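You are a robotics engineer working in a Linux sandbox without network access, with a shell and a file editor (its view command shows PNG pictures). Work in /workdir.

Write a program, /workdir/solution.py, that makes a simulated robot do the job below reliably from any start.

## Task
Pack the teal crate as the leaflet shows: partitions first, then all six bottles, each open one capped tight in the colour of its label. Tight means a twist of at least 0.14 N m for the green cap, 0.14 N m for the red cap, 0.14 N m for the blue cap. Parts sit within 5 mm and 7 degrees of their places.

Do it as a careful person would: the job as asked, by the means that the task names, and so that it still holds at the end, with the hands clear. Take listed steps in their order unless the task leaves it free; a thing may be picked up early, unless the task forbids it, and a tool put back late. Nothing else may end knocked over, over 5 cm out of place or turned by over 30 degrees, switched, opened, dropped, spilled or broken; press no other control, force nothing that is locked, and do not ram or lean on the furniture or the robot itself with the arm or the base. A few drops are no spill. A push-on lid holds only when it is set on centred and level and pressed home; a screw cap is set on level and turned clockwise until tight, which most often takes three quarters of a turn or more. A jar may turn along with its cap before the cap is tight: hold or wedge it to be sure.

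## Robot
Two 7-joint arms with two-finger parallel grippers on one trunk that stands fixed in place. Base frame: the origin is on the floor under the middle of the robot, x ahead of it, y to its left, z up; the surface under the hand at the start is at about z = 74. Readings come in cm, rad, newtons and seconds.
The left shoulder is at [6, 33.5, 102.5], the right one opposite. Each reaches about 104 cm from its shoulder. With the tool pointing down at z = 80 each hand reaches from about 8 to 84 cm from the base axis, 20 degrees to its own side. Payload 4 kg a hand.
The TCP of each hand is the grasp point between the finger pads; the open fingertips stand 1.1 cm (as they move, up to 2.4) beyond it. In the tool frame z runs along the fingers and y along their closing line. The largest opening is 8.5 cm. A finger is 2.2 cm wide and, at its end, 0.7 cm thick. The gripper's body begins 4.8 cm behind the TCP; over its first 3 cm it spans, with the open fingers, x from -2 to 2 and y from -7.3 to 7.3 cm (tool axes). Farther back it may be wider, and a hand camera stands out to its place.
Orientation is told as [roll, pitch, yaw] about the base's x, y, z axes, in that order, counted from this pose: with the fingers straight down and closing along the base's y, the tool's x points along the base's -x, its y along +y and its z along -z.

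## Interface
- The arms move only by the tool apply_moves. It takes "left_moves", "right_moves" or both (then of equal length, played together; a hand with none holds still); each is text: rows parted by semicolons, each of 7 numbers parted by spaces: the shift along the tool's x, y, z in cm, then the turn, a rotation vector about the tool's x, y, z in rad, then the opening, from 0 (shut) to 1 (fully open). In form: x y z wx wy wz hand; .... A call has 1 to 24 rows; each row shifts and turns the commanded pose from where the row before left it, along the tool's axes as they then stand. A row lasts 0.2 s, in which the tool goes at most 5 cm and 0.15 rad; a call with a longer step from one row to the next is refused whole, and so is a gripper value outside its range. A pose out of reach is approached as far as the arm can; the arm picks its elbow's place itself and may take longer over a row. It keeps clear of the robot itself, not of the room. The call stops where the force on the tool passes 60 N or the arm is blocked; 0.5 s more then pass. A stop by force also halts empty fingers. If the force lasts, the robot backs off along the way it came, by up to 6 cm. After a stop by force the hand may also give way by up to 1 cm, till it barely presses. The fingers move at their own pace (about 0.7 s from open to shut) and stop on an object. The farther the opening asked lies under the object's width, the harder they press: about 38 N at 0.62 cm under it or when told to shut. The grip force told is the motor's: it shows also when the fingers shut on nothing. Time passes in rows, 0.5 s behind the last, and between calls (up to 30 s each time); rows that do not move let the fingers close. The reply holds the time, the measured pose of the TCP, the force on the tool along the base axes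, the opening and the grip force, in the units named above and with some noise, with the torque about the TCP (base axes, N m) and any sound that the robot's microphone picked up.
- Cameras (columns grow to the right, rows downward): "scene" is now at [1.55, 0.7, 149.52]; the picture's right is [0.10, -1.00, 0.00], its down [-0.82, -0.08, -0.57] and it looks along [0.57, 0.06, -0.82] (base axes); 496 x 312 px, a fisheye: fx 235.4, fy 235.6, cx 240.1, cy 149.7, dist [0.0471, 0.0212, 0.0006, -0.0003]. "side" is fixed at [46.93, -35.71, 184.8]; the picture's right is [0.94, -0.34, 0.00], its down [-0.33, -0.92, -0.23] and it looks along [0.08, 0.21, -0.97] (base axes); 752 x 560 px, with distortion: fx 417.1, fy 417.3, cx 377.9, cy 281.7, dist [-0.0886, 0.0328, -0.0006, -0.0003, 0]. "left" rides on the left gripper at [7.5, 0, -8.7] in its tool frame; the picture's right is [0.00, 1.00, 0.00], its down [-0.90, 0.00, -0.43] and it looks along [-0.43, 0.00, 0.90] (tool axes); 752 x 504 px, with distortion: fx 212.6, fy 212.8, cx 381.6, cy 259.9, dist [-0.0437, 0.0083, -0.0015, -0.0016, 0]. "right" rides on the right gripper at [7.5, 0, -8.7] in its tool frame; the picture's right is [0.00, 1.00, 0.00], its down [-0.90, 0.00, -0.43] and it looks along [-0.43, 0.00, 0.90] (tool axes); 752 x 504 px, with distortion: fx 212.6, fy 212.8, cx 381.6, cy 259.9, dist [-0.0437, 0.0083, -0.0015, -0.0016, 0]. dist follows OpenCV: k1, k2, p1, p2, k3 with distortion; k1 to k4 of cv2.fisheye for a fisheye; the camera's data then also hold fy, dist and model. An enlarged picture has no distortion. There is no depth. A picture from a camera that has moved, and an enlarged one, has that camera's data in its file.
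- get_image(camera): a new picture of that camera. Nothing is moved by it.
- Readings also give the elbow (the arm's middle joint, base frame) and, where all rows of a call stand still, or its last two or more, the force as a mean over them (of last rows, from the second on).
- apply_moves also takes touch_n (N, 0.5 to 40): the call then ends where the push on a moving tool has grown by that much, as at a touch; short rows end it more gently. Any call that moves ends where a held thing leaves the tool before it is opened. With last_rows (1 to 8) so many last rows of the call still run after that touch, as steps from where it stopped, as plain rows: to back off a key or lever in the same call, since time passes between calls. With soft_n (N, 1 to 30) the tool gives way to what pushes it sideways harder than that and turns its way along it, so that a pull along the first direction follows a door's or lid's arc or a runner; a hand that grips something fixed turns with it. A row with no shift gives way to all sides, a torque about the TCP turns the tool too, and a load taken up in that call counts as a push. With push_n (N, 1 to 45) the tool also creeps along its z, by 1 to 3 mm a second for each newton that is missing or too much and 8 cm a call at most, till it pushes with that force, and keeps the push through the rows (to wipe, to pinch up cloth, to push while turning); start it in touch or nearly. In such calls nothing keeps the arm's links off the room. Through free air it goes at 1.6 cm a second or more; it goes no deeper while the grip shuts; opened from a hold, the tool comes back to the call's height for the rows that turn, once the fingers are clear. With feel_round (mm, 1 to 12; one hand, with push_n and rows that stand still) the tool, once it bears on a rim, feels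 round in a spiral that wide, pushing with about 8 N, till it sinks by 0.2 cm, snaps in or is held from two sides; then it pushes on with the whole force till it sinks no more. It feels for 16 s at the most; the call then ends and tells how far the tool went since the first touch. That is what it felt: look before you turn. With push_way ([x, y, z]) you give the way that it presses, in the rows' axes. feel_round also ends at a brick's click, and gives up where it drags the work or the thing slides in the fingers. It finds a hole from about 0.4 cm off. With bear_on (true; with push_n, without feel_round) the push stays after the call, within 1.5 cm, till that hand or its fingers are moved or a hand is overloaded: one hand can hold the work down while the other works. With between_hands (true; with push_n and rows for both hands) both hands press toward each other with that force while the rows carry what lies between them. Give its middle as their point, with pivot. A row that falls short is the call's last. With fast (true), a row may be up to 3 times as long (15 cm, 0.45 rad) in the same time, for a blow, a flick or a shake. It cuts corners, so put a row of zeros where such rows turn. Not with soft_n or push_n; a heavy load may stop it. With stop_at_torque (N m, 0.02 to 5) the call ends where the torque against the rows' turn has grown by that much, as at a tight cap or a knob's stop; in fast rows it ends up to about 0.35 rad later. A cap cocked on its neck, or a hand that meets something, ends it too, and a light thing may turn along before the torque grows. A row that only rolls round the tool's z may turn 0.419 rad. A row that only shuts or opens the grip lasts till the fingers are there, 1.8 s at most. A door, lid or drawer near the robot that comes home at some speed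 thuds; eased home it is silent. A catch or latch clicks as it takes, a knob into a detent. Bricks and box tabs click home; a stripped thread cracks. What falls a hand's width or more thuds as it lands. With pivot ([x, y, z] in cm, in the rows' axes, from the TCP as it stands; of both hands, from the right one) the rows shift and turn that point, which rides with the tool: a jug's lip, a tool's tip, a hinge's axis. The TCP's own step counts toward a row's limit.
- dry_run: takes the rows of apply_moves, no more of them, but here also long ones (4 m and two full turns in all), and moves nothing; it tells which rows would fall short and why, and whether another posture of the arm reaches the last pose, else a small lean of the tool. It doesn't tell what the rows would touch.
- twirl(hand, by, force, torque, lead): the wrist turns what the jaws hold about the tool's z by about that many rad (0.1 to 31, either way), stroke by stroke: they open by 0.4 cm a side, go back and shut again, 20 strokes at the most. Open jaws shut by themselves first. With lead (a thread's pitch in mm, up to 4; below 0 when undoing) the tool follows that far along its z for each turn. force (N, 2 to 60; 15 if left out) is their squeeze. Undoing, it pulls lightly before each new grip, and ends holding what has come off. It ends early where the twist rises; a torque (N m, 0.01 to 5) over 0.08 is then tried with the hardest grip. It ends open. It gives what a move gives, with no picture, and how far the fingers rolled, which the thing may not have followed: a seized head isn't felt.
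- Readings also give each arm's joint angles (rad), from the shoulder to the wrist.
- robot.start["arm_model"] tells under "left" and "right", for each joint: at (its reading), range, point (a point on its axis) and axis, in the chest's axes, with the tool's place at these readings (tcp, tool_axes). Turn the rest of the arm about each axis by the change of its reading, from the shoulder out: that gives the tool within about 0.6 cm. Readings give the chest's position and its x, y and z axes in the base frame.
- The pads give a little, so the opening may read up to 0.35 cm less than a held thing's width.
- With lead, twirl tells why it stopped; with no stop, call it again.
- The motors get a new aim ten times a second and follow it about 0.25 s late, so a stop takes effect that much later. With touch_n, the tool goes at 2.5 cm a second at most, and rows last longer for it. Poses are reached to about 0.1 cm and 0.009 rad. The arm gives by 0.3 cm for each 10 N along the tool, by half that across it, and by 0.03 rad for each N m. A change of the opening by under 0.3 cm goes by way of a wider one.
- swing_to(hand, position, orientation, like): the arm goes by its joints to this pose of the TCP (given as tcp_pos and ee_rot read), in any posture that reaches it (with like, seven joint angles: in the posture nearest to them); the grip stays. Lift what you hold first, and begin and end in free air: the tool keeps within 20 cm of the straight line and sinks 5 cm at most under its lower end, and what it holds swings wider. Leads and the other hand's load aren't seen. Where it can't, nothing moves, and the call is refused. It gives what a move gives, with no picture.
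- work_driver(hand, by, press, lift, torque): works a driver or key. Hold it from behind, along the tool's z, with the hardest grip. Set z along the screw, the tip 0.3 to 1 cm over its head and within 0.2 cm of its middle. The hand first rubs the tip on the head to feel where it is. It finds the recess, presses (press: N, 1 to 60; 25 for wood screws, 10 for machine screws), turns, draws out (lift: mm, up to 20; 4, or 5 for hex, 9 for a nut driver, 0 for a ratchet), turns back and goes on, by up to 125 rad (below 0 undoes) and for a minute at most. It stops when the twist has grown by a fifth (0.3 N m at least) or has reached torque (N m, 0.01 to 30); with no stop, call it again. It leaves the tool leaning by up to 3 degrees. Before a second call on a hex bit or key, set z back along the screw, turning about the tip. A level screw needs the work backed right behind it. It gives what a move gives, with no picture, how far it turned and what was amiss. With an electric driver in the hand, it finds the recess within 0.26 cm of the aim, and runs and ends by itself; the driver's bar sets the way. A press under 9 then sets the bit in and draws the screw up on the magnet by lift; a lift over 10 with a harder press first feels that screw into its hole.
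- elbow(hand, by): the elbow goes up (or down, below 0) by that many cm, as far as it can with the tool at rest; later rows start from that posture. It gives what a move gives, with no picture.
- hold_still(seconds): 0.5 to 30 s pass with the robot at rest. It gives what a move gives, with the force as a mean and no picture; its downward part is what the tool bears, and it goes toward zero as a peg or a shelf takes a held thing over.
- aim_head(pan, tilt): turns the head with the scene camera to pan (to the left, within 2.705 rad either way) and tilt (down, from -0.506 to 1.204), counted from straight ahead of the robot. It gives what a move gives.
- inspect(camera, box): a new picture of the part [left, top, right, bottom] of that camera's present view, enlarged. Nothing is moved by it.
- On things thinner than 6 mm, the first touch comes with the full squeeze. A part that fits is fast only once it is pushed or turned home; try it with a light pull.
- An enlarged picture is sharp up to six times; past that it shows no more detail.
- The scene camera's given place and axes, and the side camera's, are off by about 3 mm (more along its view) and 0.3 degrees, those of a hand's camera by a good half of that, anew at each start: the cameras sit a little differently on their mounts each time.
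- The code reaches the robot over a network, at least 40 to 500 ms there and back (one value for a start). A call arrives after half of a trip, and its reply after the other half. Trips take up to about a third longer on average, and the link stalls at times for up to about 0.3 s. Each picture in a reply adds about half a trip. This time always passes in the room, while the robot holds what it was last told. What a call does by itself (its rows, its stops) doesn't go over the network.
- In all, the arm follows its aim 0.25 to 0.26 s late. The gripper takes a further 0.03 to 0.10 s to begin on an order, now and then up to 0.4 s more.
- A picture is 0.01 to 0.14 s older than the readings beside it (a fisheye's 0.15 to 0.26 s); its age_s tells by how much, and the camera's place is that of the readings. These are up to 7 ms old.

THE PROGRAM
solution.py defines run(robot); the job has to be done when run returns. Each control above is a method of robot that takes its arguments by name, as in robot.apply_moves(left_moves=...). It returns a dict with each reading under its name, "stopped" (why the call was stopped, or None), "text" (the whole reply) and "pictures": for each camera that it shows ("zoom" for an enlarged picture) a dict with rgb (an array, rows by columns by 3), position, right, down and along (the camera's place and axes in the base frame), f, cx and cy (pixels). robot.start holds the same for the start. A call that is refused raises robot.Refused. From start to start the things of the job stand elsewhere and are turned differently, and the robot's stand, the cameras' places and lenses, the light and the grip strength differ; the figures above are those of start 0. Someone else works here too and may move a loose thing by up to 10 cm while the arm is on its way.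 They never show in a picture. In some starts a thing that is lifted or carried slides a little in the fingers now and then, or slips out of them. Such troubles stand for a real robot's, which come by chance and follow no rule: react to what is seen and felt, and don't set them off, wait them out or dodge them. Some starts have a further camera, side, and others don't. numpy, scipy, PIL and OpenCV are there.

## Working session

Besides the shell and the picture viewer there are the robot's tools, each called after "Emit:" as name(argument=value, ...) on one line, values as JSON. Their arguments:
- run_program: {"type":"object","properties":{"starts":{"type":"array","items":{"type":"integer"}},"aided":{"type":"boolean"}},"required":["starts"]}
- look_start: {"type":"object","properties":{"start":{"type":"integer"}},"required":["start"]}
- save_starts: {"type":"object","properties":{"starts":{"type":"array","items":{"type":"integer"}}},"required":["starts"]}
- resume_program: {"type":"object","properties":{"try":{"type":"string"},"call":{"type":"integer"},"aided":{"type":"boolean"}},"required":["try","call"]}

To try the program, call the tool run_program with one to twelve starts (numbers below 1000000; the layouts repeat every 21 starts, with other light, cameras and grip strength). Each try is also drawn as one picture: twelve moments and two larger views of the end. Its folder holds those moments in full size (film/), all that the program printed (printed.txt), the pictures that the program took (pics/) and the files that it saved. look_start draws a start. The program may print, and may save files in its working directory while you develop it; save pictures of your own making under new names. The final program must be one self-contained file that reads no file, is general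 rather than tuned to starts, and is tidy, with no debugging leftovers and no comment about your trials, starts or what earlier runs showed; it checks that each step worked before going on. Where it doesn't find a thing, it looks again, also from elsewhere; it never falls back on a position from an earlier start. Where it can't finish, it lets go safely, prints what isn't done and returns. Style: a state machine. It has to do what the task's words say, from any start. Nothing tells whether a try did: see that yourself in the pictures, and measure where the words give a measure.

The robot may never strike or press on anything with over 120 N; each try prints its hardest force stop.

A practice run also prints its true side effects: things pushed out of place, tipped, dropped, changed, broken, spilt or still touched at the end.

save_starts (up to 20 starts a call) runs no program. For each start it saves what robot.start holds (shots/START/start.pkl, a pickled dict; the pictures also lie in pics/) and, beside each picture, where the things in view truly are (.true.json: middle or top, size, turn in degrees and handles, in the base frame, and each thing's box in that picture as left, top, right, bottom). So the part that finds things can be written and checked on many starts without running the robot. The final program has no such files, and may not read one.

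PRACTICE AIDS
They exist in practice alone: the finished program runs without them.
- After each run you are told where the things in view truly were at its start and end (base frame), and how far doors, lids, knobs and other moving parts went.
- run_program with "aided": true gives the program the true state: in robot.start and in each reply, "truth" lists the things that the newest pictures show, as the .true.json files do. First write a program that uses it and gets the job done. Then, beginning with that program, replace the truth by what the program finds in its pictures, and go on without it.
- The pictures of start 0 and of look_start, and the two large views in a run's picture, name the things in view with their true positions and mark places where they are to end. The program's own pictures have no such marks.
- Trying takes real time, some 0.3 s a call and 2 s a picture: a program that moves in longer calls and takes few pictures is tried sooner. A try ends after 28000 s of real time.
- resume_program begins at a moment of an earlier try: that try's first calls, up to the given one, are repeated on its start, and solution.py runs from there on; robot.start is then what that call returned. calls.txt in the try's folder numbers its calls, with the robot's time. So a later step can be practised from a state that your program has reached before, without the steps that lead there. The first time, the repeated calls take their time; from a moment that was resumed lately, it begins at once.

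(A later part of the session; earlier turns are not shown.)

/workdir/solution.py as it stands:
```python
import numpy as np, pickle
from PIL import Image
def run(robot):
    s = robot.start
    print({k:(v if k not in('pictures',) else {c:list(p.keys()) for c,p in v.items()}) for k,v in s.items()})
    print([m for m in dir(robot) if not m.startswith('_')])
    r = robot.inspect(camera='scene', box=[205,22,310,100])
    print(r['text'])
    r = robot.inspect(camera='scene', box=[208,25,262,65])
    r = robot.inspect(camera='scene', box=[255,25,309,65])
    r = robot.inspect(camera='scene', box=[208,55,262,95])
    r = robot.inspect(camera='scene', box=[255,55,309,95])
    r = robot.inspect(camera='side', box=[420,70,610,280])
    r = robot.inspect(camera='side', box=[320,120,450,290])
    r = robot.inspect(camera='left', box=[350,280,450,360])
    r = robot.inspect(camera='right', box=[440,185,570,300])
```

View /workdir/pics/leaf0.png

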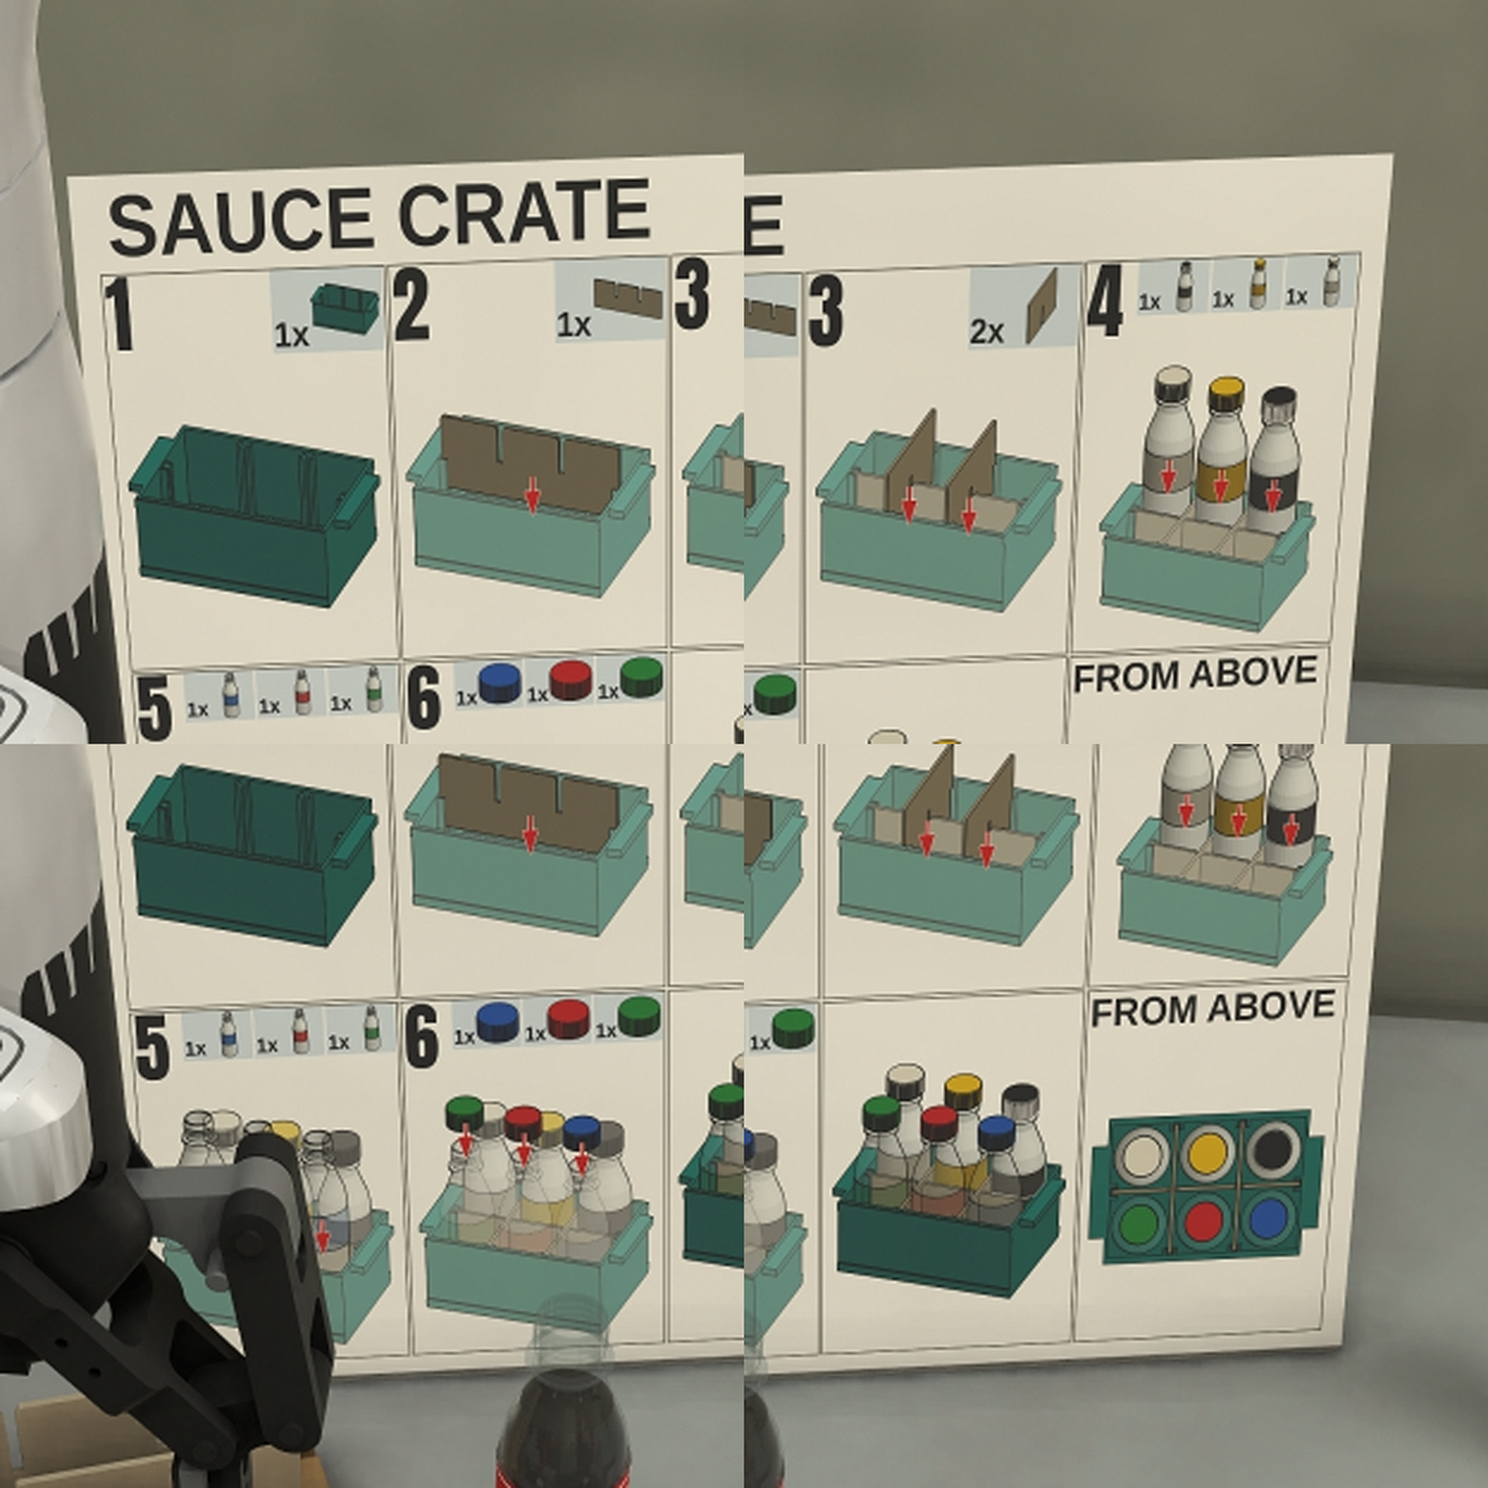

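View /workdir/pics/scenes.png

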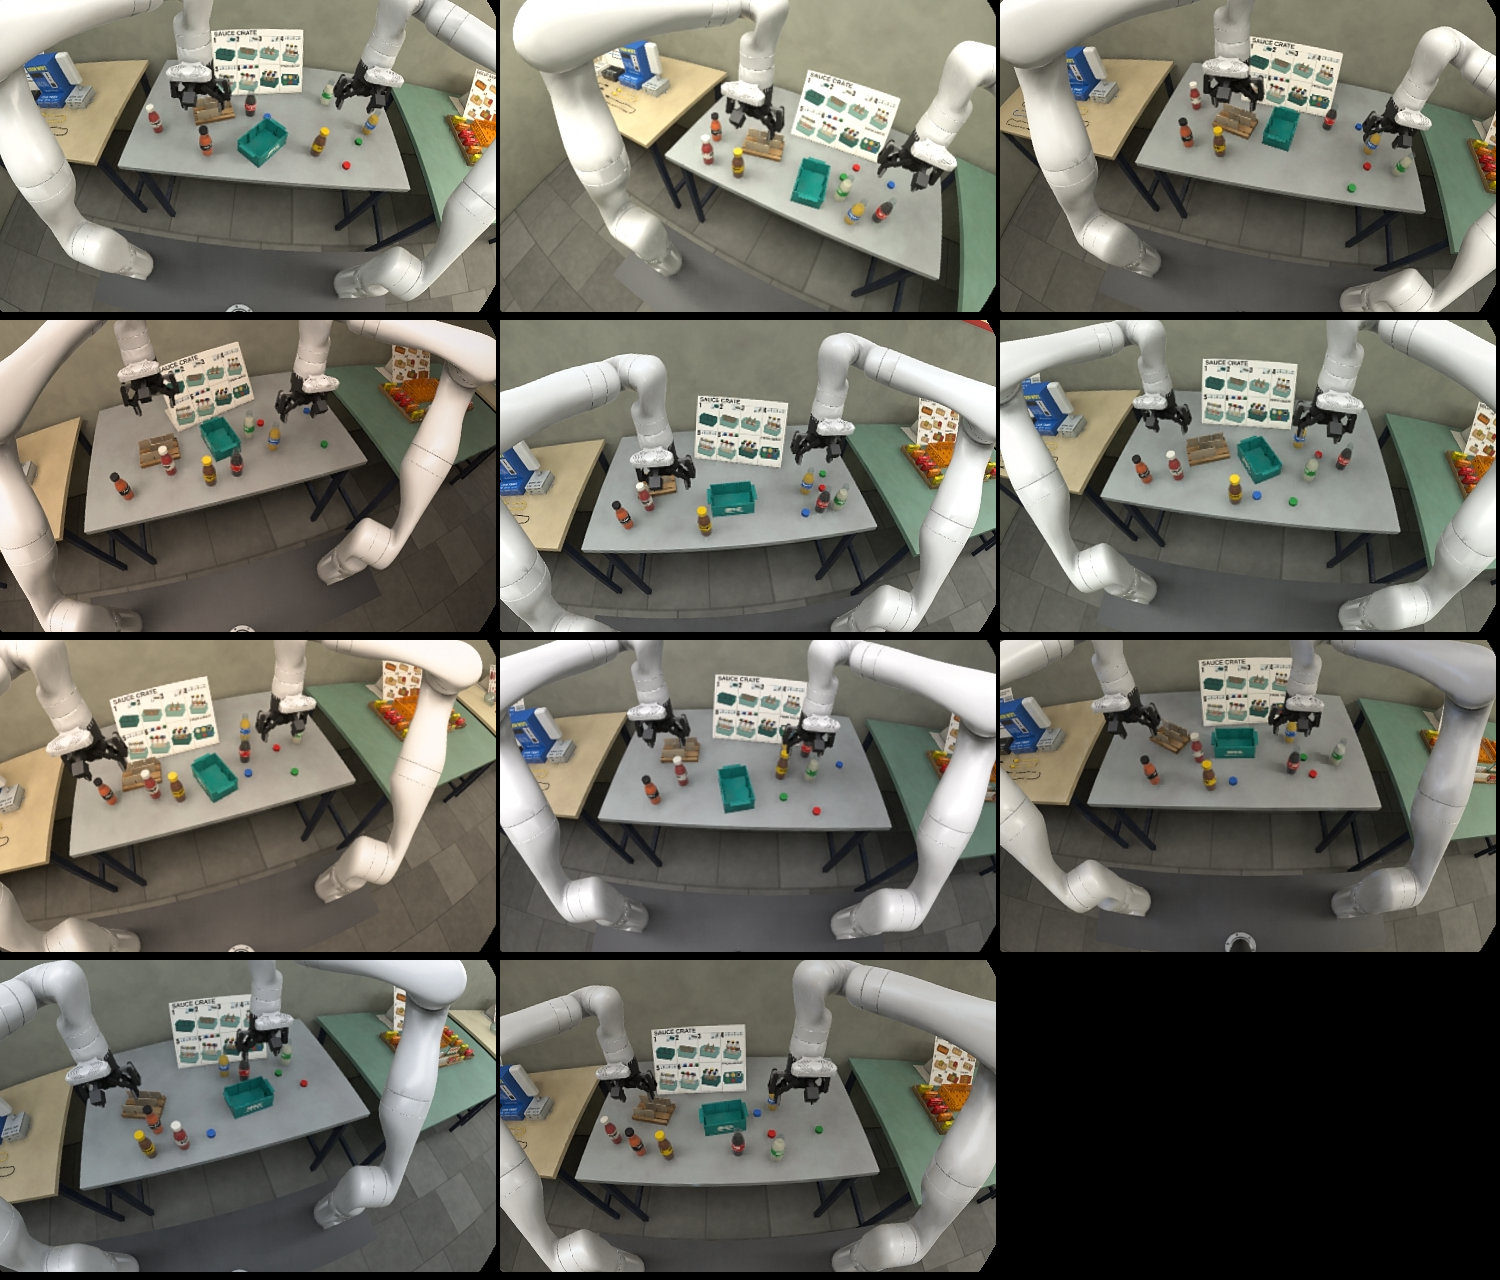

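```bash
cd /workdir; cat > truth.py <<'EOF'
import json,glob,pickle
def truth(s):
    T={}
    for f in glob.glob(f'shots/{s}/pics/*.true.json'):
        for t in json.load(open(f))['things']:
            T[(t['name'],tuple(t['centre']))]=t
    return list(T.values())
if __name__=='__main__':
  for s in range(11):
    T=truth(s)
    st=pickle.load(open(f'shots/{s}/start.pkl','rb'))
    print(s,st['left_tcp_pos'],st['right_tcp_pos'],st['left_ee_rot'],st['chest position'],st['head pan, tilt'], 'z',T[0]['foot_top_z'][0])
    print('   ','; '.join(f"{t['name'].split()[0]} {t['centre'][0]:.0f},{t['centre'][1]:.0f}"+(f" y{t['yaw']:.0f}" if 'part' in t['name'] or 'crate' in t['name'] else '') for t in sorted(T,key=lambda t:t['name'])))
EOF
python3 truth.py
```

```text
0 [43.68, 14.3, 106.93] [47.59, -26.31, 107.88] [0.0, 0.0, 0.0] [0.0, 0.01, 102.49] [0.099, 0.963] z 74.0
    blue 71,-5; chilli 51,18; cooking 69,-50; fish 55,-24; green 62,-45; ketchup 60,41; long 76,20 y-70; partition 72,19 y-70; red 50,-37; refill 56,-3 y141; short 68,20 y-70; short 73,17 y-70; soy 73,3; vinegar 85,-32
1 [40.52, 21.72, 108.88] [43.13, -16.05, 109.05] [0.0, 0.0, 0.0] [-0.02, -0.01, 102.46] [0.515, 0.846] z 74.0
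    blue 73,-29; chilli 60,49; cooking 49,-15; fish 48,31; green 67,-8; ketchup 48,44; long 69,29 y-78; partition 65,28 y-78; red 74,-12; refill 56,4 y-172; short 61,29 y-78; short 66,26 y-78; soy 55,-25; vinegar 57,-9
2 [44.3, 12.24, 108.98] [45.61, -29.57, 103.39] [0.0, 0.0, 0.0] [0.03, -0.01, 102.47] [0.204, 0.937] z 74.0
    blue 80,-38; chilli 54,34; cooking 66,-41; fish 52,20; green 46,-32; ketchup 76,38; long 73,17 y-104; partition 69,18 y-104; red 58,-40; refill 68,-2 y170; short 66,21 y-104; short 68,16 y-104; soy 76,-22; vinegar 57,-54
3 [53.88, 7.06, 110.32] [44.39, -31.36, 105.03] [0.0, 0.0, 0.0] [0.02, -0.0, 102.46] [-0.284, 0.962] z 74.0
    blue 76,-57; chilli 52,29; cooking 59,-32; fish 50,-4; green 54,-55; ketchup 59,11; long 73,15 y-89; partition 70,15 y-89; red 74,-32; refill 68,-12 y-168; short 66,17 y-89; short 70,13 y-89; soy 51,-14; vinegar 68,-24
4 [43.69, 14.31, 105.32] [47.86, -25.8, 107.48] [0.0, 0.0, 0.0] [-0.0, -0.0, 102.48] [-0.096, 0.789] z 74.0
    blue 52,-31; chilli 52,40; cooking 63,-34; fish 48,8; green 72,-46; ketchup 60,32; long 76,31 y-80; partition 72,30 y-80; red 63,-43; refill 60,-3 y92; short 68,31 y-80; short 72,28 y-80; soy 53,-38; vinegar 53,-46
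5 [49.73, 29.5, 100.92] [44.17, -12.75, 109.1] [0.0, 0.0, 0.0] [-0.02, -0.01, 102.48] [0.136, 0.932] z 74.0
    blue 46,1; chilli 47,45; cooking 73,-14; fish 43,9; green 44,-12; ketchup 50,33; long 68,25 y-67; partition 64,24 y-67; red 69,-24; refill 61,2 y33; short 60,24 y-67; short 65,22 y-67; soy 64,-33; vinegar 56,-18
6 [41.77, 19.2, 110.1] [46.7, -27.78, 103.06] [0.0, 0.0, 0.0] [-0.01, 0.01, 102.46] [-0.298, 0.967] z 74.0
    blue 57,-22; chilli 61,34; cooking 78,-28; fish 54,6; green 52,-41; ketchup 58,16; long 73,21 y-91; partition 69,21 y-91; red 67,-39; refill 57,-8 y18; short 65,23 y-91; short 69,19 y-91; soy 65,-23; vinegar 69,-50
7 [49.5, 22.43, 105.81] [51.37, -17.66, 102.13] [0.0, 0.0, 0.0] [-0.01, -0.01, 102.49] [0.031, 0.937] z 74.0
    blue 73,-44; chilli 51,35; cooking 75,-18; fish 65,-15; green 54,-16; ketchup 60,25; long 81,30 y-87; partition 77,30 y-87; red 48,-28; refill 55,3 y-167; short 73,31 y-87; short 77,28 y-87; soy 78,-28; vinegar 64,-28
8 [46.1, 28.79, 106.31] [52.32, -14.52, 100.63] [0.0, 0.0, 0.0] [0.0, -0.01, 102.49] [0.007, 1.007] z 74.0
    blue 52,4; chilli 52,35; cooking 75,-20; fish 50,12; green 64,-26; ketchup 63,18; long 78,31 y-121; partition 75,33 y-121; red 56,-28; refill 69,3 y92; short 73,36 y-121; short 74,31 y-121; soy 58,-20; vinegar 63,-39
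9 [42.57, 17.38, 107.4] [49.42, -22.67, 104.95] [0.0, 0.0, 0.0] [-0.01, 0.01, 102.48] [-0.284, 0.953] z 74.0
    blue 46,-4; chilli 53,15; cooking 74,-16; fish 44,19; green 67,-40; ketchup 44,6; long 69,19 y-110; partition 66,20 y-110; red 58,-48; refill 56,-22 y-83; short 63,24 y-110; short 65,18 y-110; soy 69,-24; vinegar 73,-46
10 [50.92, 29.15, 102.29] [43.13, -15.95, 107.6] [0.0, -0.002, 0.0] [0.0, -0.02, 102.48] [-0.035, 0.846] z 74.0
    blue 67,-10; chilli 49,37; cooking 70,-17; fish 47,25; green 57,-35; ketchup 54,49; long 73,34 y-102; partition 69,35 y-102; red 56,-15; refill 63,4 y99; short 66,38 y-102; short 69,33 y-102; soy 49,-1; vinegar 46,-15
```

Emit:
look_start(start=3)

```text
time_s: 0.0
left_tcp_pos: [53.88, 7.06, 110.32]
left_ee_rot: [0.0, 0.0, 0.0]
left_ft_force: [-0.4, -0.9, -1.1]
left_torque: [-0.01, 0.01, 0.03]
left_grip_width: 8.51
left_gripper_force: 0.0
left_joint angles: [0.34, 0.611, -0.361, 0.859, 0.206, 1.7, 2.527]
left_elbow: [28.86, 25.4, 137.22]
right_tcp_pos: [44.39, -31.36, 105.03]
right_ee_rot: [0.0, 0.0, -0.002]
right_ft_force: [0.9, 1.2, 0.9]
right_torque: [-0.02, 0.01, 0.02]
right_grip_width: 8.5
right_gripper_force: 0.1
right_joint angles: [-0.864, 0.649, -1.573, 1.604, 0.649, 1.545, 2.412]
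right_elbow: [21.36, -52.74, 136.39]
chest position: [0.02, -0.0, 102.46]
chest axes: [[1.0, -0.0002, 0.0], [0.0002, 1.0, 0.0], [0.0, 0.0, 1.0]]
head pan, tilt: [-0.284, 0.962]
pictures: runs/003_start3/pics/000_scene.png, runs/003_start3/pics/000_right.png, runs/003_start3/pics/000_left.png, runs/003_start3/pics/000_side.png
```

View /workdir/runs/003_start3/pics/000_side.png

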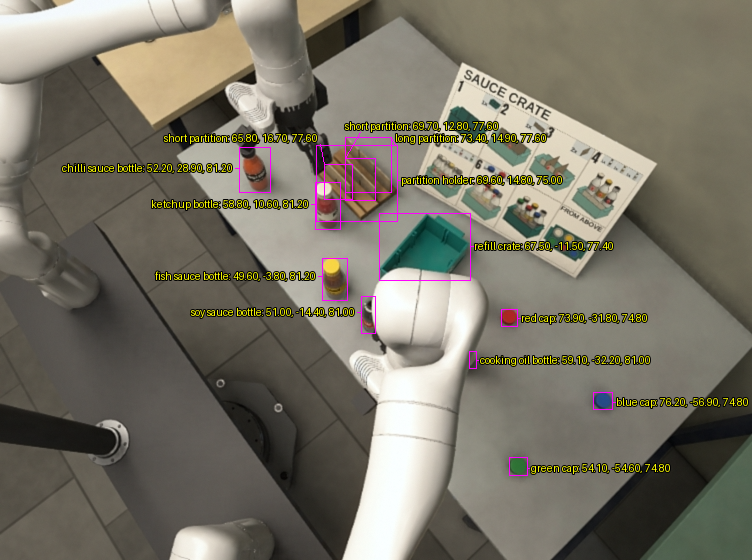

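```bash
cd /workdir; python3 -c "
from PIL import Image
ims=[Image.open(f'shots/{i}/pics/000_{c}.png') for i in (1,3,6) for c in ('right','left')]
o=Image.new('RGB',(752*2,420*3))
for k,i in enumerate(ims): o.paste(i,(752*(k%2),420*(k//2)))
o.save('pics/hands.png')
"; for i in 0 1 2 3 4 5; do cat shots/$i/pics/000_left.json; echo; done; for i in 0 1 2 3 4 5; do cat shots/$i/pics/000_side.json; echo; done
```

```text
{"position": [36.19, 14.4, 115.6], "right": [0.0007, 1.0, 0.0011], "down": [0.9025, -0.0011, 0.4308], "along": [0.4308, 0.0007, -0.9025], "f": 212.6, "cx": 381.6, "cy": 259.9, "fy": 212.8, "dist": [-0.0437, 0.0083, -0.0015, -0.0016, 0], "model": "radial", "age_s": 0.022}
{"position": [33.03, 21.66, 117.53], "right": [-0.0007, 1.0, 0.0019], "down": [0.9027, -0.0002, 0.4304], "along": [0.4304, 0.002, -0.9027], "f": 212.6, "cx": 381.6, "cy": 259.9, "fy": 212.8, "dist": [-0.0437, 0.0083, -0.0015, -0.0016, 0], "model": "radial", "age_s": 0.05}
{"position": [36.79, 12.28, 117.68], "right": [0.002, 1.0, 0.001], "down": [0.9027, -0.0023, 0.4303], "along": [0.4303, -0.0, -0.9027], "f": 212.6, "cx": 381.6, "cy": 259.9, "fy": 212.8, "dist": [-0.0437, 0.0083, -0.0015, -0.0016, 0], "model": "radial", "age_s": 0.043}
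{"position": [46.31, 7.12, 118.97], "right": [0.002, 1.0, -0.001], "down": [0.9029, -0.0013, 0.4298], "along": [0.4298, -0.0018, -0.9029], "f": 212.6, "cx": 381.6, "cy": 259.9, "fy": 212.8, "dist": [-0.0437, 0.0083, -0.0015, -0.0016, 0], "model": "radial", "age_s": 0.107}
{"position": [36.13, 14.35, 114.02], "right": [0.002, 1.0, 0.0012], "down": [0.9027, -0.0024, 0.4302], "along": [0.4302, 0.0002, -0.9027], "f": 212.6, "cx": 381.6, "cy": 259.9, "fy": 212.8, "dist": [-0.0437, 0.0083, -0.0015, -0.0016, 0], "model": "radial", "age_s": 0.071}
{"position": [42.25, 29.51, 109.63], "right": [0.0017, 1.0, 0.0013], "down": [0.9029, -0.0021, 0.4298], "along": [0.4298, 0.0005, -0.9029], "f": 212.6, "cx": 381.6, "cy": 259.9, "fy": 212.8, "dist": [-0.0437, 0.0083, -0.0015, -0.0016, 0], "model": "radial", "age_s": 0.042}
{"position": [46.93, -35.71, 184.8], "right": [0.9421, -0.3352, 0.0], "down": [-0.3264, -0.9174, -0.2277], "along": [0.0763, 0.2145, -0.9737], "f": 417.1, "cx": 377.9, "cy": 281.7, "fy": 417.3, "dist": [-0.0886, 0.0328, -0.0006, -0.0003, 0], "model": "radial", "age_s": 0.043}
{"position": [85.03, 26.33, 181.51], "right": [-0.3989, 0.917, 0.0], "down": [0.837, 0.3641, -0.4086], "along": [-0.3747, -0.163, -0.9127], "f": 589.8, "cx": 377.9, "cy": 281.7, "fy": 590.2, "dist": [-0.0886, 0.0328, -0.0006, -0.0003, 0], "model": "radial", "age_s": 0.031}
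{"position": [62.02, -30.44, 187.91], "right": [0.9954, 0.0957, 0.0], "down": [0.0935, -0.9725, -0.2133], "along": [-0.0204, 0.2123, -0.977], "f": 401.0, "cx": 377.9, "cy": 281.7, "fy": 401.2, "dist": [-0.0886, 0.0328, -0.0006, -0.0003, 0], "model": "radial", "age_s": 0.049}
{"position": [30.94, -40.13, 182.76], "right": [0.7678, -0.6407, 0.0], "down": [-0.5974, -0.7159, -0.3615], "along": [0.2316, 0.2775, -0.9324], "f": 536.3, "cx": 377.9, "cy": 281.7, "fy": 536.6, "dist": [-0.0886, 0.0328, -0.0006, -0.0003, 0], "model": "radial", "age_s": 0.106}
{"position": [24.69, 16.85, 187.7], "right": [-0.4067, -0.9136, 0.0], "down": [-0.8851, 0.394, -0.2478], "along": [0.2264, -0.1008, -0.9688], "f": 521.4, "cx": 377.9, "cy": 281.7, "fy": 521.7, "dist": [-0.0886, 0.0328, -0.0006, -0.0003, 0], "model": "radial", "age_s": 0.09}
{"position": [22.48, 19.1, 182.32], "right": [-0.134, -0.991, 0.0], "down": [-0.9491, 0.1283, -0.2876], "along": [0.285, -0.0385, -0.9577], "f": 564.9, "cx": 377.9, "cy": 281.7, "fy": 565.2, "dist": [-0.0886, 0.0328, -0.0006, -0.0003, 0], "model": "radial", "age_s": 0.079}
```

View /workdir/pics/hands.png

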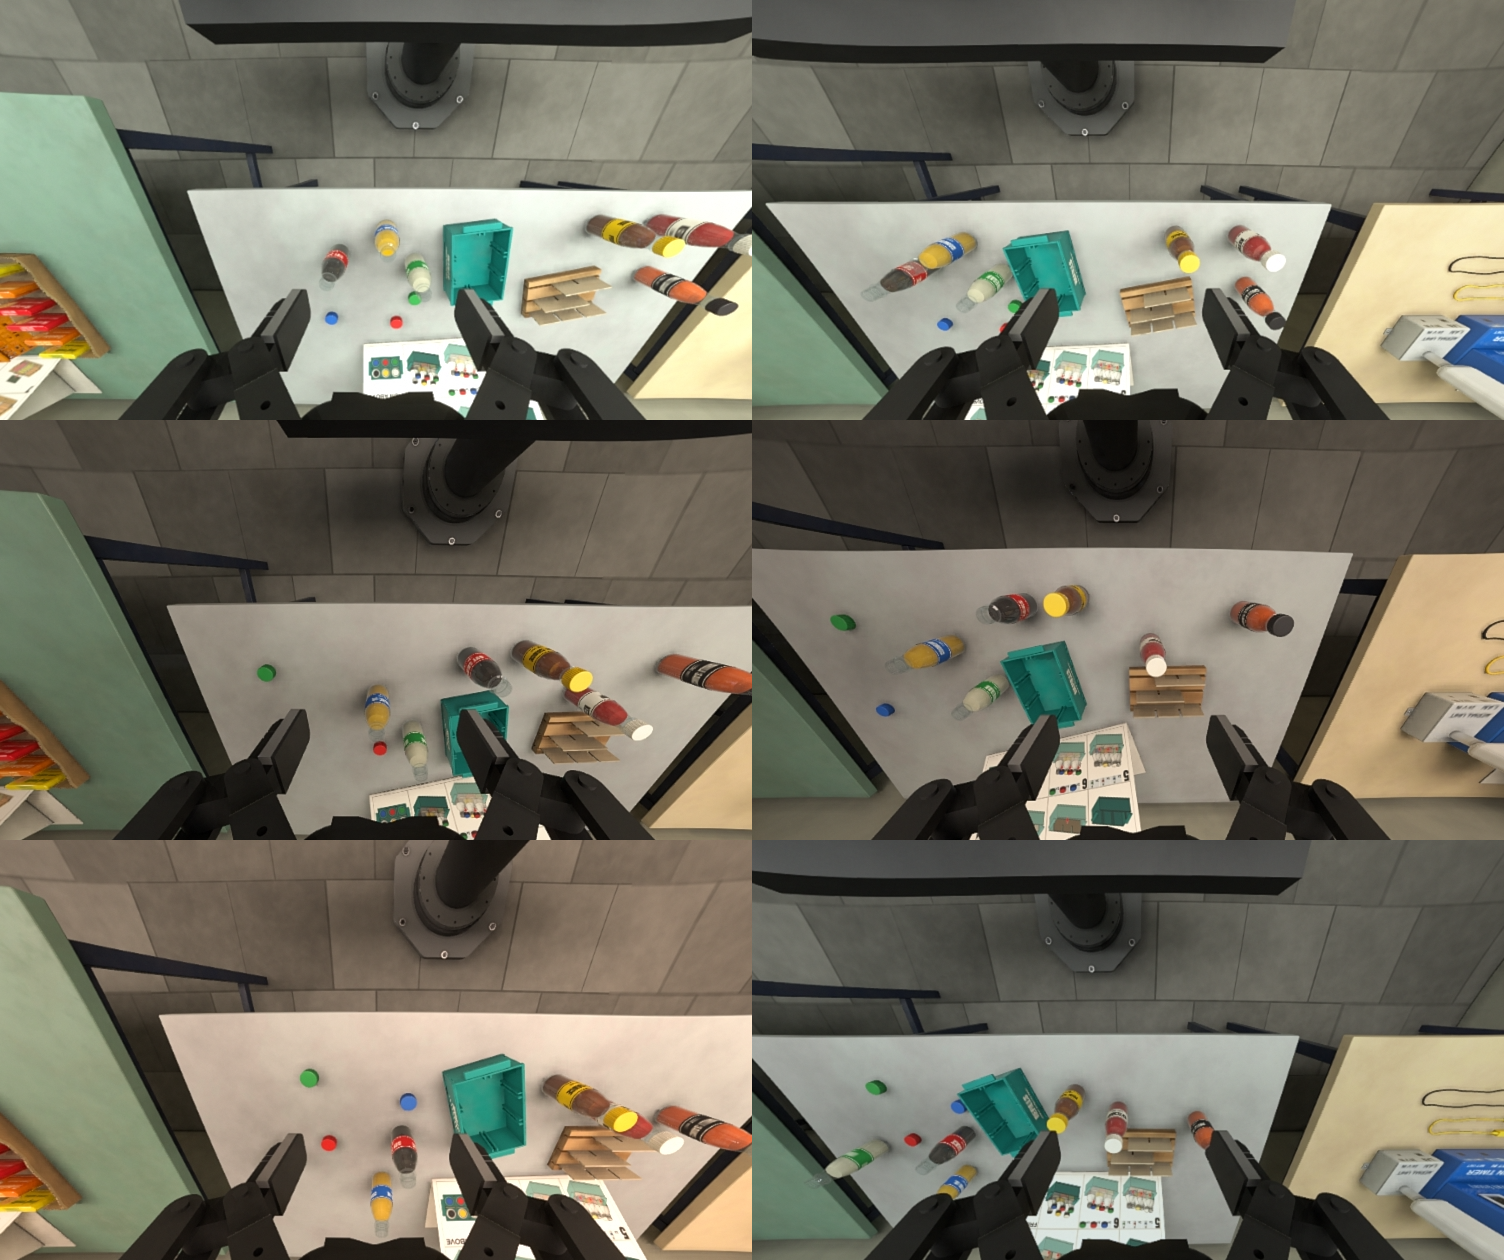

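```bash
mkdir -p /workdir/dev && cd /workdir/dev; cat > base0.py <<'EOF'
import numpy as np, pickle, time, os
import cv2
from scipy.spatial.transform import Rotation as Rot
R0=np.diag([-1.,1.,-1.])
def rv(v): return Rot.from_rotvec(v).as_matrix()
def Rz(a): return rv([0,0,a])
def pose(p,R):
    T=np.eye(4);T[:3,:3]=R;T[:3,3]=p;return T
class Bot:
    def __init__(s,robot):
        s.r=robot;s.last=robot.start;s.cmd={h:s.meas(h) for h in('left','right')};s.open={h:min(1,s.last[h+'_grip_width']/8.5) for h in('left','right')};s.log=[]
    def meas(s,h):
        return pose(s.last[h+'_tcp_pos'],Rot.from_euler('xyz',s.last[h+'_ee_rot']).as_matrix()@R0)
    def take(s,r,tag=''):
        if 'left_tcp_pos' in r: s.last=r
        return r
    def rows(s,h,T,step=3.0,turn=0.14,op=None):
        A=s.cmd[h];op=s.open[h] if op is None else op
        w=Rot.from_matrix(T[:3,:3]@A[:3,:3].T).as_rotvec();d=T[:3,3]-A[:3,3]
        n=max(1,int(np.ceil(max(np.linalg.norm(d)/step,np.linalg.norm(w)/turn))))
        out=[];P=A
        for i in range(1,n+1):
            Q=pose(A[:3,3]+d*i/n,rv(w*i/n)@A[:3,:3]);D=np.linalg.inv(P)@Q
            out.append([*D[:3,3],*Rot.from_matrix(D[:3,:3]).as_rotvec(),op]);P=Q
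        return out
    def send(s,h,rows,**k):
        t=time.time()
        r=s.take(s.r.apply_moves(**{h+'_moves':';'.join(' '.join('%.5f'%v for v in x) for x in rows)},**k))
        s.open[h]=rows[-1][6]
        return r
    def go(s,h,T,step=3.0,turn=0.14,op=None,still=0,**k):
        rows=s.rows(h,T,step,turn,op)
        rows+=[[0]*6+[rows[-1][6]]]*still
        for i in range(0,len(rows),24):
            r=s.send(h,rows[i:i+24],**k)
            if r['stopped']:
                s.cmd[h]=s.meas(h);print('STOP',r['stopped']);return r
        s.cmd[h]=T.copy()
        return r
    def err(s,h):
        M=s.meas(h);C=s.cmd[h]
        return np.round(M[:3,3]-C[:3,3],2),np.round(Rot.from_matrix(M[:3,:3]@C[:3,:3].T).as_rotvec(),3)
    def grip(s,h,op): return s.send(h,[[0]*6+[op]])
def project(c,P):
    P=np.atleast_2d(np.asarray(P,float))-c['position']
    z=P@c['along'];x=P@c['right']/z;y=P@c['down']/z
    if 'dist' in c and c.get('model')=='radial':
        k1,k2,p1,p2,k3=c['dist'];r2=x*x+y*y;g=1+k1*r2+k2*r2*r2+k3*r2**3
        x,y=x*g+2*p1*x*y+p2*(r2+2*x*x),y*g+p1*(r2+2*y*y)+2*p2*x*y
    elif 'dist' in c:
        r=np.hypot(x,y)+1e-12;t=np.arctan(r);k=c['dist'];td=t*(1+k[0]*t**2+k[1]*t**4+k[2]*t**6+k[3]*t**8);x=x*td/r;y=y*td/r
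    return np.stack([c['cx']+c['f']*x,c['cy']+c.get('fy',c['f'])*y],1)
def down(yaw): return Rz(yaw)@R0
EOF
cat base0.py > ../solution.py; cat >> ../solution.py <<'EOF'
def run(robot):
    b=Bot(robot)
    print(os.getcwd(),os.listdir('.'))
    out=[]
    def zoom(h,cam,P,pad=5):
        uv=project(cam,P);lo=uv.min(0)-pad;hi=uv.max(0)+pad
        box=[int(max(lo[0],0)),int(max(lo[1],0)),int(min(hi[0],751)),int(min(hi[1],503))]
        t=time.time()
        z=robot.inspect(camera=h,box=box)
        print('zoom',box,time.time()-t,list(z.keys()),z['text'])
        out.append(dict(h=h,T=b.meas(h),pic=z['pictures']['zoom'],box=box,full=cam))
    C=np.array([55.8,-3.1,80.8]);a=np.radians(141)
    cor=np.array([C+Rz(a)@[x,y,z] for x in(-9.7,9.7) for y in(-5.8,5.8) for z in(0,-6.8)])
    t=time.time()
    r=b.go('right',pose([47,-40,108],down(0)));print(time.time()-t,list(r.keys()),list(r['pictures']),r['text'],b.err('right'))
    h='left'
    for yaw,z,back in ((0,98,3),(0.89,98,3),(-0.68,98,3),(1.57,98,3),(2.46,98,3),(2.46,94,-5),(0.89,94,-5)):
        t=time.time()
        r=b.go(h,pose([55.8+back*np.cos(yaw),-3.1+back*np.sin(yaw),z],down(yaw)))
        print(yaw,time.time()-t,b.err(h),r['left_joint angles'],r['time_s'],r['left_ee_rot'])
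        if 'pictures' not in r or h not in r['pictures']: r=robot.get_image(camera=h)
        zoom(h,r['pictures'][h],cor)
    print(robot.dry_run(left_moves='-40 0 0 0 0 0 1;0 0 0 0 0 2 1'))
    pickle.dump(out,open('out.pkl','wb'))
EOF
```

```text
(no output)
```

Emit:
run_program(starts=[0])

```text
start 0: the program ran to its end; ended at 23 s after 23 calls; force stops 0; side effects: none; picture: runs/004_start0/film.png
truly, at the start (base frame, cm): refill crate middle [55.8, -3.1, 77.4], turned 141.0 degrees; long partition middle [75.5, 20.3, 77.6], turned -70.0 degrees; short partition middle [67.7, 19.6, 77.6], turned -70.0 degrees; short partition middle [72.6, 17.1, 77.6], turned -70.0 degrees; ketchup bottle middle [60.2, 41.1, 81.2], turned 128.0 degrees; fish sauce bottle middle [54.9, -24.5, 81.2], turned 137.0 degrees; chilli sauce bottle middle [51.1, 17.9, 81.2], turned -31.0 degrees; vinegar bottle middle [84.9, -32.2, 81.0], turned -37.0 degrees; soy sauce bottle middle [73.0, 2.9, 81.0], turned -70.0 degrees; cooking oil bottle middle [68.8, -50.3, 81.0], turned 22.0 degrees; green cap middle [62.3, -44.9, 74.8], turned -9.0 degrees; red cap middle [49.7, -37.0, 74.8], turned 55.0 degrees; blue cap middle [71.3, -4.7, 74.8], turned -30.0 degrees; partition holder middle [72.0, 19.0, 75.0], turned -70.0 degrees
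truly, at the end (base frame, cm): refill crate middle [55.8, -3.1, 77.4], turned 141.0 degrees; long partition middle [75.5, 20.3, 77.6], turned -70.0 degrees; short partition middle [67.7, 19.6, 77.6], turned -70.0 degrees; short partition middle [72.6, 17.1, 77.6], turned -70.0 degrees; ketchup bottle middle [60.2, 41.1, 81.2], turned 128.0 degrees; fish sauce bottle middle [54.9, -24.5, 81.2], turned 137.0 degrees; chilli sauce bottle middle [51.1, 17.9, 81.2], turned -31.0 degrees; vinegar bottle middle [84.9, -32.2, 81.0], turned -37.0 degrees; soy sauce bottle middle [73.0, 2.9, 81.0], turned -70.0 degrees; cooking oil bottle middle [68.8, -50.3, 81.0], turned 22.0 degrees; green cap middle [62.3, -44.9, 74.8], turned -9.0 degrees; red cap middle [49.7, -37.0, 74.8], turned 55.0 degrees; blue cap middle [71.3, -4.7, 74.8], turned -30.0 degrees; partition holder middle [72.0, 19.0, 75.0], turned -70.0 degrees; leaflet middle [95.8, 1.1, 87.3], turned -80.0 degrees
, array([ 0.002, -0.001,  0.002])) [0.469, 0.827, -0.286, 0.838, 0.211, 1.499, 1.567] 6.7 [0.0, -0.002, 0.892]
zoom [286, 138, 474, 248] 1.815229892730713 ['stopped', 'text', '3.92 times; it has an f, cx and cy of its own', 'pictures'] 3.92 times; it has an f, cx and cy of its own
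-0.68 2.632962465286255 (array([ 0.02,  0.04, -0.04]), array([-0.003, -0.004, -0.006])) [0.471, 0.949, -0.562, 0.653, 0.449, 1.609, 3.026] 10.3 [0.0, -0.005, -0.686]
zoom [317, 98, 441, 277] 1.5803115367889404 ['stopped', 'text', '2.75 times; it has an f, cx and cy of its own', 'pictures'] 2.75 times; it has an f, cx and cy of its own
1.57 3.3690357208251953 (array([ 0.02, -0.01,  0.05]), array([0.002, 0.   , 0.003])) [0.518, 0.759, -0.157, 0.949, 0.11, 1.44, 0.922] 14.8 [0.0, -0.002, 1.573]
zoom [281, 86, 477, 281] 1.8597919940948486 ['stopped', 'text', '2.51 times; it has an f, cx and cy of its own', 'pictures'] 2.51 times; it has an f, cx and cy of its own
2.46 1.7917068004608154 (array([-0.08,  0.02,  0.06]), array([-0.002,  0.001, -0.004])) [0.635, 0.712, 0.028, 1.03, -0.019, 1.401, 0.075] 17.4 [0.002, 0.0, 2.456]
zoom [319, 97, 443, 276] 1.5251491069793701 ['stopped', 'text', '2.75 times; it has an f, cx and cy of its own', 'pictures'] 2.75 times; it has an f, cx and cy of its own
2.46 1.4163663387298584 (array([-0.08, -0.09,  0.14]), array([ 0.   ,  0.004, -0.005])) [0.639, 0.988, 0.033, 0.599, -0.03, 1.559, 0.065] 19.0 [0.002, -0.003, 2.455]
zoom [317, 177, 444, 340] 1.4344136714935303 ['stopped', 'text', '3.06 times; it has an f, cx and cy of its own', 'pictures'] 3.06 times; it has an f, cx and cy of its own
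0.89 2.7360610961914062 (array([0.02, 0.02, 0.08]), array([ 0.   , -0.003, -0.003])) [0.602, 0.833, -0.258, 0.951, 0.195, 1.377, 1.44] 22.5 [-0.002, -0.002, 0.887]
zoom [286, 207, 476, 317] 1.8279063701629639 ['stopped', 'text', '3.91 times; it has an f, cx and cy of its own', 'pictures'] 3.91 times; it has an f, cx and cy of its own
{'stopped': None, 'text': 'left hand would fall short: row 1, 2 (row 1: joint 4 at its end (1 is at the shoulder); short by 4.2 cm and 0.0 rad; no clear posture reaches the last pose from here; it does with the tool turned by [-0.087, -0.244, 0.0] rad about the base axes)', 'left hand would fall short': 'row 1, 2 (row 1: joint 4 at its end (1 is at the shoulder); short by 4.2 cm and 0.0 rad; no clear posture reaches the last pose from here; it does with the tool turned by [-0.087, -0.244, 0.0] rad about the base axes)', 'pictures': {}}
```

```bash
cd /workdir; cat runs/004_start0/printed.txt | head -40; ls runs/004_start0 runs/004_start0/pics; cat runs/004_start0/calls.txt
```

```text
/workdir/runs/004_start0 ['.link', 'solution.py', 'printed.txt', 'pics']
1.7958643436431885 ['stopped', 'text', 'time_s', 'left_tcp_pos', 'left_ee_rot', 'left_ft_force', 'left_torque', 'left_grip_width', 'left_gripper_force', 'left_joint angles', 'left_elbow', 'right_tcp_pos', 'right_ee_rot', 'right_ft_force', 'right_torque', 'right_grip_width', 'right_gripper_force', 'right_joint angles', 'right_elbow', "right joints allow a turn about the tool's z of", 'chest position', 'chest axes', 'head pan, tilt', 'pictures'] [] time_s: 1.7
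left_tcp_pos: [43.68, 14.3, 106.94]
left_ee_rot: [0.0, 0.0, 0.0]
left_ft_force: [0.6, -0.3, 0.2]
left_torque: [0.02, 0.01, -0.03]
left_grip_width: 8.52
left_gripper_force: 0.0
left_joint angles: [0.08, 0.311, -0.524, 1.457, 0.155, 1.415, 2.534]
left_elbow: [18.32, 32.45, 142.42]
right_tcp_pos: [46.84, -40.06, 107.87]
right_ee_rot: [0.003, -0.002, 0.0]
right_ft_force: [0.9, 0.4, 0.2]
right_torque: [-0.03, -0.06, 0.04]
right_grip_width: 8.51
right_gripper_force: 0.1
right_joint angles: [-0.983, 0.634, -1.478, 1.436, 0.627, 1.621, 2.707]
right_elbow: [18.63, -53.7, 136.91]
right joints allow a turn about the tool's z of: [6.283, -0.698]
chest position: [0.0, 0.01, 102.49]
chest axes: [[1.0, 0.0, 0.0], [0.0, 1.0, 0.0], [0.0, 0.0, 1.0]]
head pan, tilt: [0.099, 0.963] (array([-0.16, -0.06, -0.13]), array([ 0.003, -0.002,  0.   ]))
0 2.3354945182800293 (array([-0.06,  0.04,  0.1 ]), array([ 0.002,  0.002, -0.   ])) [0.468, 0.92, -0.44, 0.677, 0.346, 1.593, 2.403] 4.2 [0.002, 0.002, 0.0]
zoom [292, 82, 478, 286] 2.0213794708251953 ['stopped', 'text', '2.40 times; it has an f, cx and cy of its own', 'pictures'] 2.40 times; it has an f, cx and cy of its own
0.89 1.9332618713378906 (array([0.04, 0.14, 0.02]), array([ 0.002, -0.001,  0.002])) [0.469, 0.827, -0.286, 0.838, 0.211, 1.499, 1.567] 6.7 [0.0, -0.002, 0.892]
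zoom [286, 138, 474, 248] 1.815229892730713 ['stopped', 'text', '3.92 times; it has an f, cx and cy of its own', 'pictures'] 3.92 times; it has an f, cx and cy of its own
-0.68 2.632962465286255 (array([ 0.02,  0.04, -0.04]), array([-0.003, -0.004, -0.006])) [0.471, 0.949, -0.562, 0.653, 0.449, 1.609, 3.026] 10.3 [0.0, -0.005, -0.686]
zoom [317, 98, 441, 277] 1.5803115367889404 ['stopped', 'text', '2.75 times; it has an f, cx and cy of its own', 'pictures'] 2.75 times; it has an f, cx and cy of its own
1.57 3.3690357208251953 (array([ 0.02, -0.01,  0.05]), array([0.002, 0.   , 0.003])) [0.518, 0.759, -0.157, 0.949, 0.11, 1.44, 0.922] 14.8 [0.0, -0.002, 1.573]
zoom [281, 86, 477, 281] 1.8597919940948486 ['stopped', 'text', '2.51 times; it has an f, cx and cy of its own', 'pictures'] 2.51 times; it has an f, cx and cy of its own
2.46 1.7917068004608154 (array([-0.08,  0.02,  0.06]), array([-0.002,  0.001, -0.004])) [0.635, 0.712, 0.028, 1.03, -0.019, 1.401, 0.075] 17.4 [0.002, 0.0, 2.456]
zoom [319, 97, 443, 276] 1.5251491069793701 ['stopped', 'text', '2.75 times; it has an f, cx and cy of its own', 'pictures'] 2.75 times; it has an f, cx and cy of its own
2.46 1.4163663387298584 (array([-0.08, -0.09,  0.14]), array([ 0.   ,  0.004, -0.005])) [0.639, 0.988, 0.033, 0.599, -0.03, 1.559, 0.065] 19.0 [0.002, -0.003, 2.455]
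zoom [317, 177, 444, 340] 1.4344136714935303 ['stopped', 'text', '3.06 times; it has an f, cx and cy of its own', 'pictures'] 3.06 times; it has an f, cx and cy of its own
0.89 2.7360610961914062 (array([0.02, 0.02, 0.08]), array([ 0.   , -0.003, -0.003])) [0.602, 0.833, -0.258, 0.951, 0.195, 1.377, 1.44] 22.5 [-0.002, -0.002, 0.887]
zoom [286, 207, 476, 317] 1.8279063701629639 ['stopped', 'text', '3.91 times; it has an f, cx and cy of its own', 'pictures'] 3.91 times; it has an f, cx and cy of its own
{'stopped': None, 'text': 'left hand would fall short: row 1, 2 (row 1: joint 4 at its end (1 is at the shoulder); short by 4.2 cm and 0.0 rad; no clear posture reaches the last pose from here; it does with the tool turned by [-0.087, -0.244, 0.0] rad about the base axes)', 'left hand would fall short': 'row 1, 2 (row 1: joint 4 at its end (1 is at the shoulder); short by 4.2 cm and 0.0 rad; no clear posture reaches the last pose from here; it does with the tool turned by [-0.087, -0.244, 0.0] rad about the base axes)', 'pictures': {}}
runs/004_start0:
calls.txt
film
film.png
out.pkl
pics
printed.txt
solution.py

runs/004_start0/pics:
000_left.json
000_left.png
000_right.json
000_right.png
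000_scene.json
000_scene.png
000_side.json
000_side.png
003_left.json
003_left.png
004_zoom.json
004_zoom.png
007_left.json
007_left.png
008_zoom.json
008_zoom.png
010_left.json
010_left.png
011_zoom.json
011_zoom.png
014_left.json
014_left.png
015_zoom.json
015_zoom.png
017_left.json
017_left.png
018_zoom.json
018_zoom.png
020_left.json
020_left.png
021_zoom.json
021_zoom.png
024_left.json
024_left.png
025_zoom.json
025_zoom.png
1 1.7 s apply_moves
2 4.2 s apply_moves
3 4.3 s get_image
4 4.6 s inspect
5 6.7 s apply_moves
6 6.8 s get_image
7 7.1 s inspect
8 10.3 s apply_moves
9 10.5 s get_image
10 10.7 s inspect
11 14.8 s apply_moves
12 15.0 s get_image
13 15.2 s inspect
14 17.4 s apply_moves
15 17.5 s get_image
16 17.7 s inspect
17 19.0 s apply_moves
18 19.2 s get_image
19 19.4 s inspect
20 22.5 s apply_moves
21 22.7 s get_image
22 22.9 s inspect
23 23.1 s dry_run
```

```bash
cd /workdir; cat > dev/mont.py <<'EOF'
import sys
from PIL import Image, ImageDraw
def mont(files,out,cols=2,scale=1.0):
    ims=[Image.open(f).convert('RGB') for f in files]
    ims=[i.resize((int(i.size[0]*scale),int(i.size[1]*scale)),Image.LANCZOS) for i in ims]
    w=max(i.size[0] for i in ims);h=max(i.size[1] for i in ims)
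    o=Image.new('RGB',(w*cols,h*((len(ims)+cols-1)//cols)))
    for k,(i,f) in enumerate(zip(ims,files)):
        o.paste(i,(w*(k%cols),h*(k//cols)));ImageDraw.Draw(o).text((w*(k%cols)+3,h*(k//cols)+3),f.split('/')[-1],fill=(255,0,255))
    o.save(out)
if __name__=='__main__':
    mont(sys.argv[4:],sys.argv[1],int(sys.argv[2]),float(sys.argv[3]))
EOF
python3 dev/mont.py pics/m.png 2 1 runs/004_start0/pics/{008,011,021,025}_zoom.png
```

```text
(no output)
```

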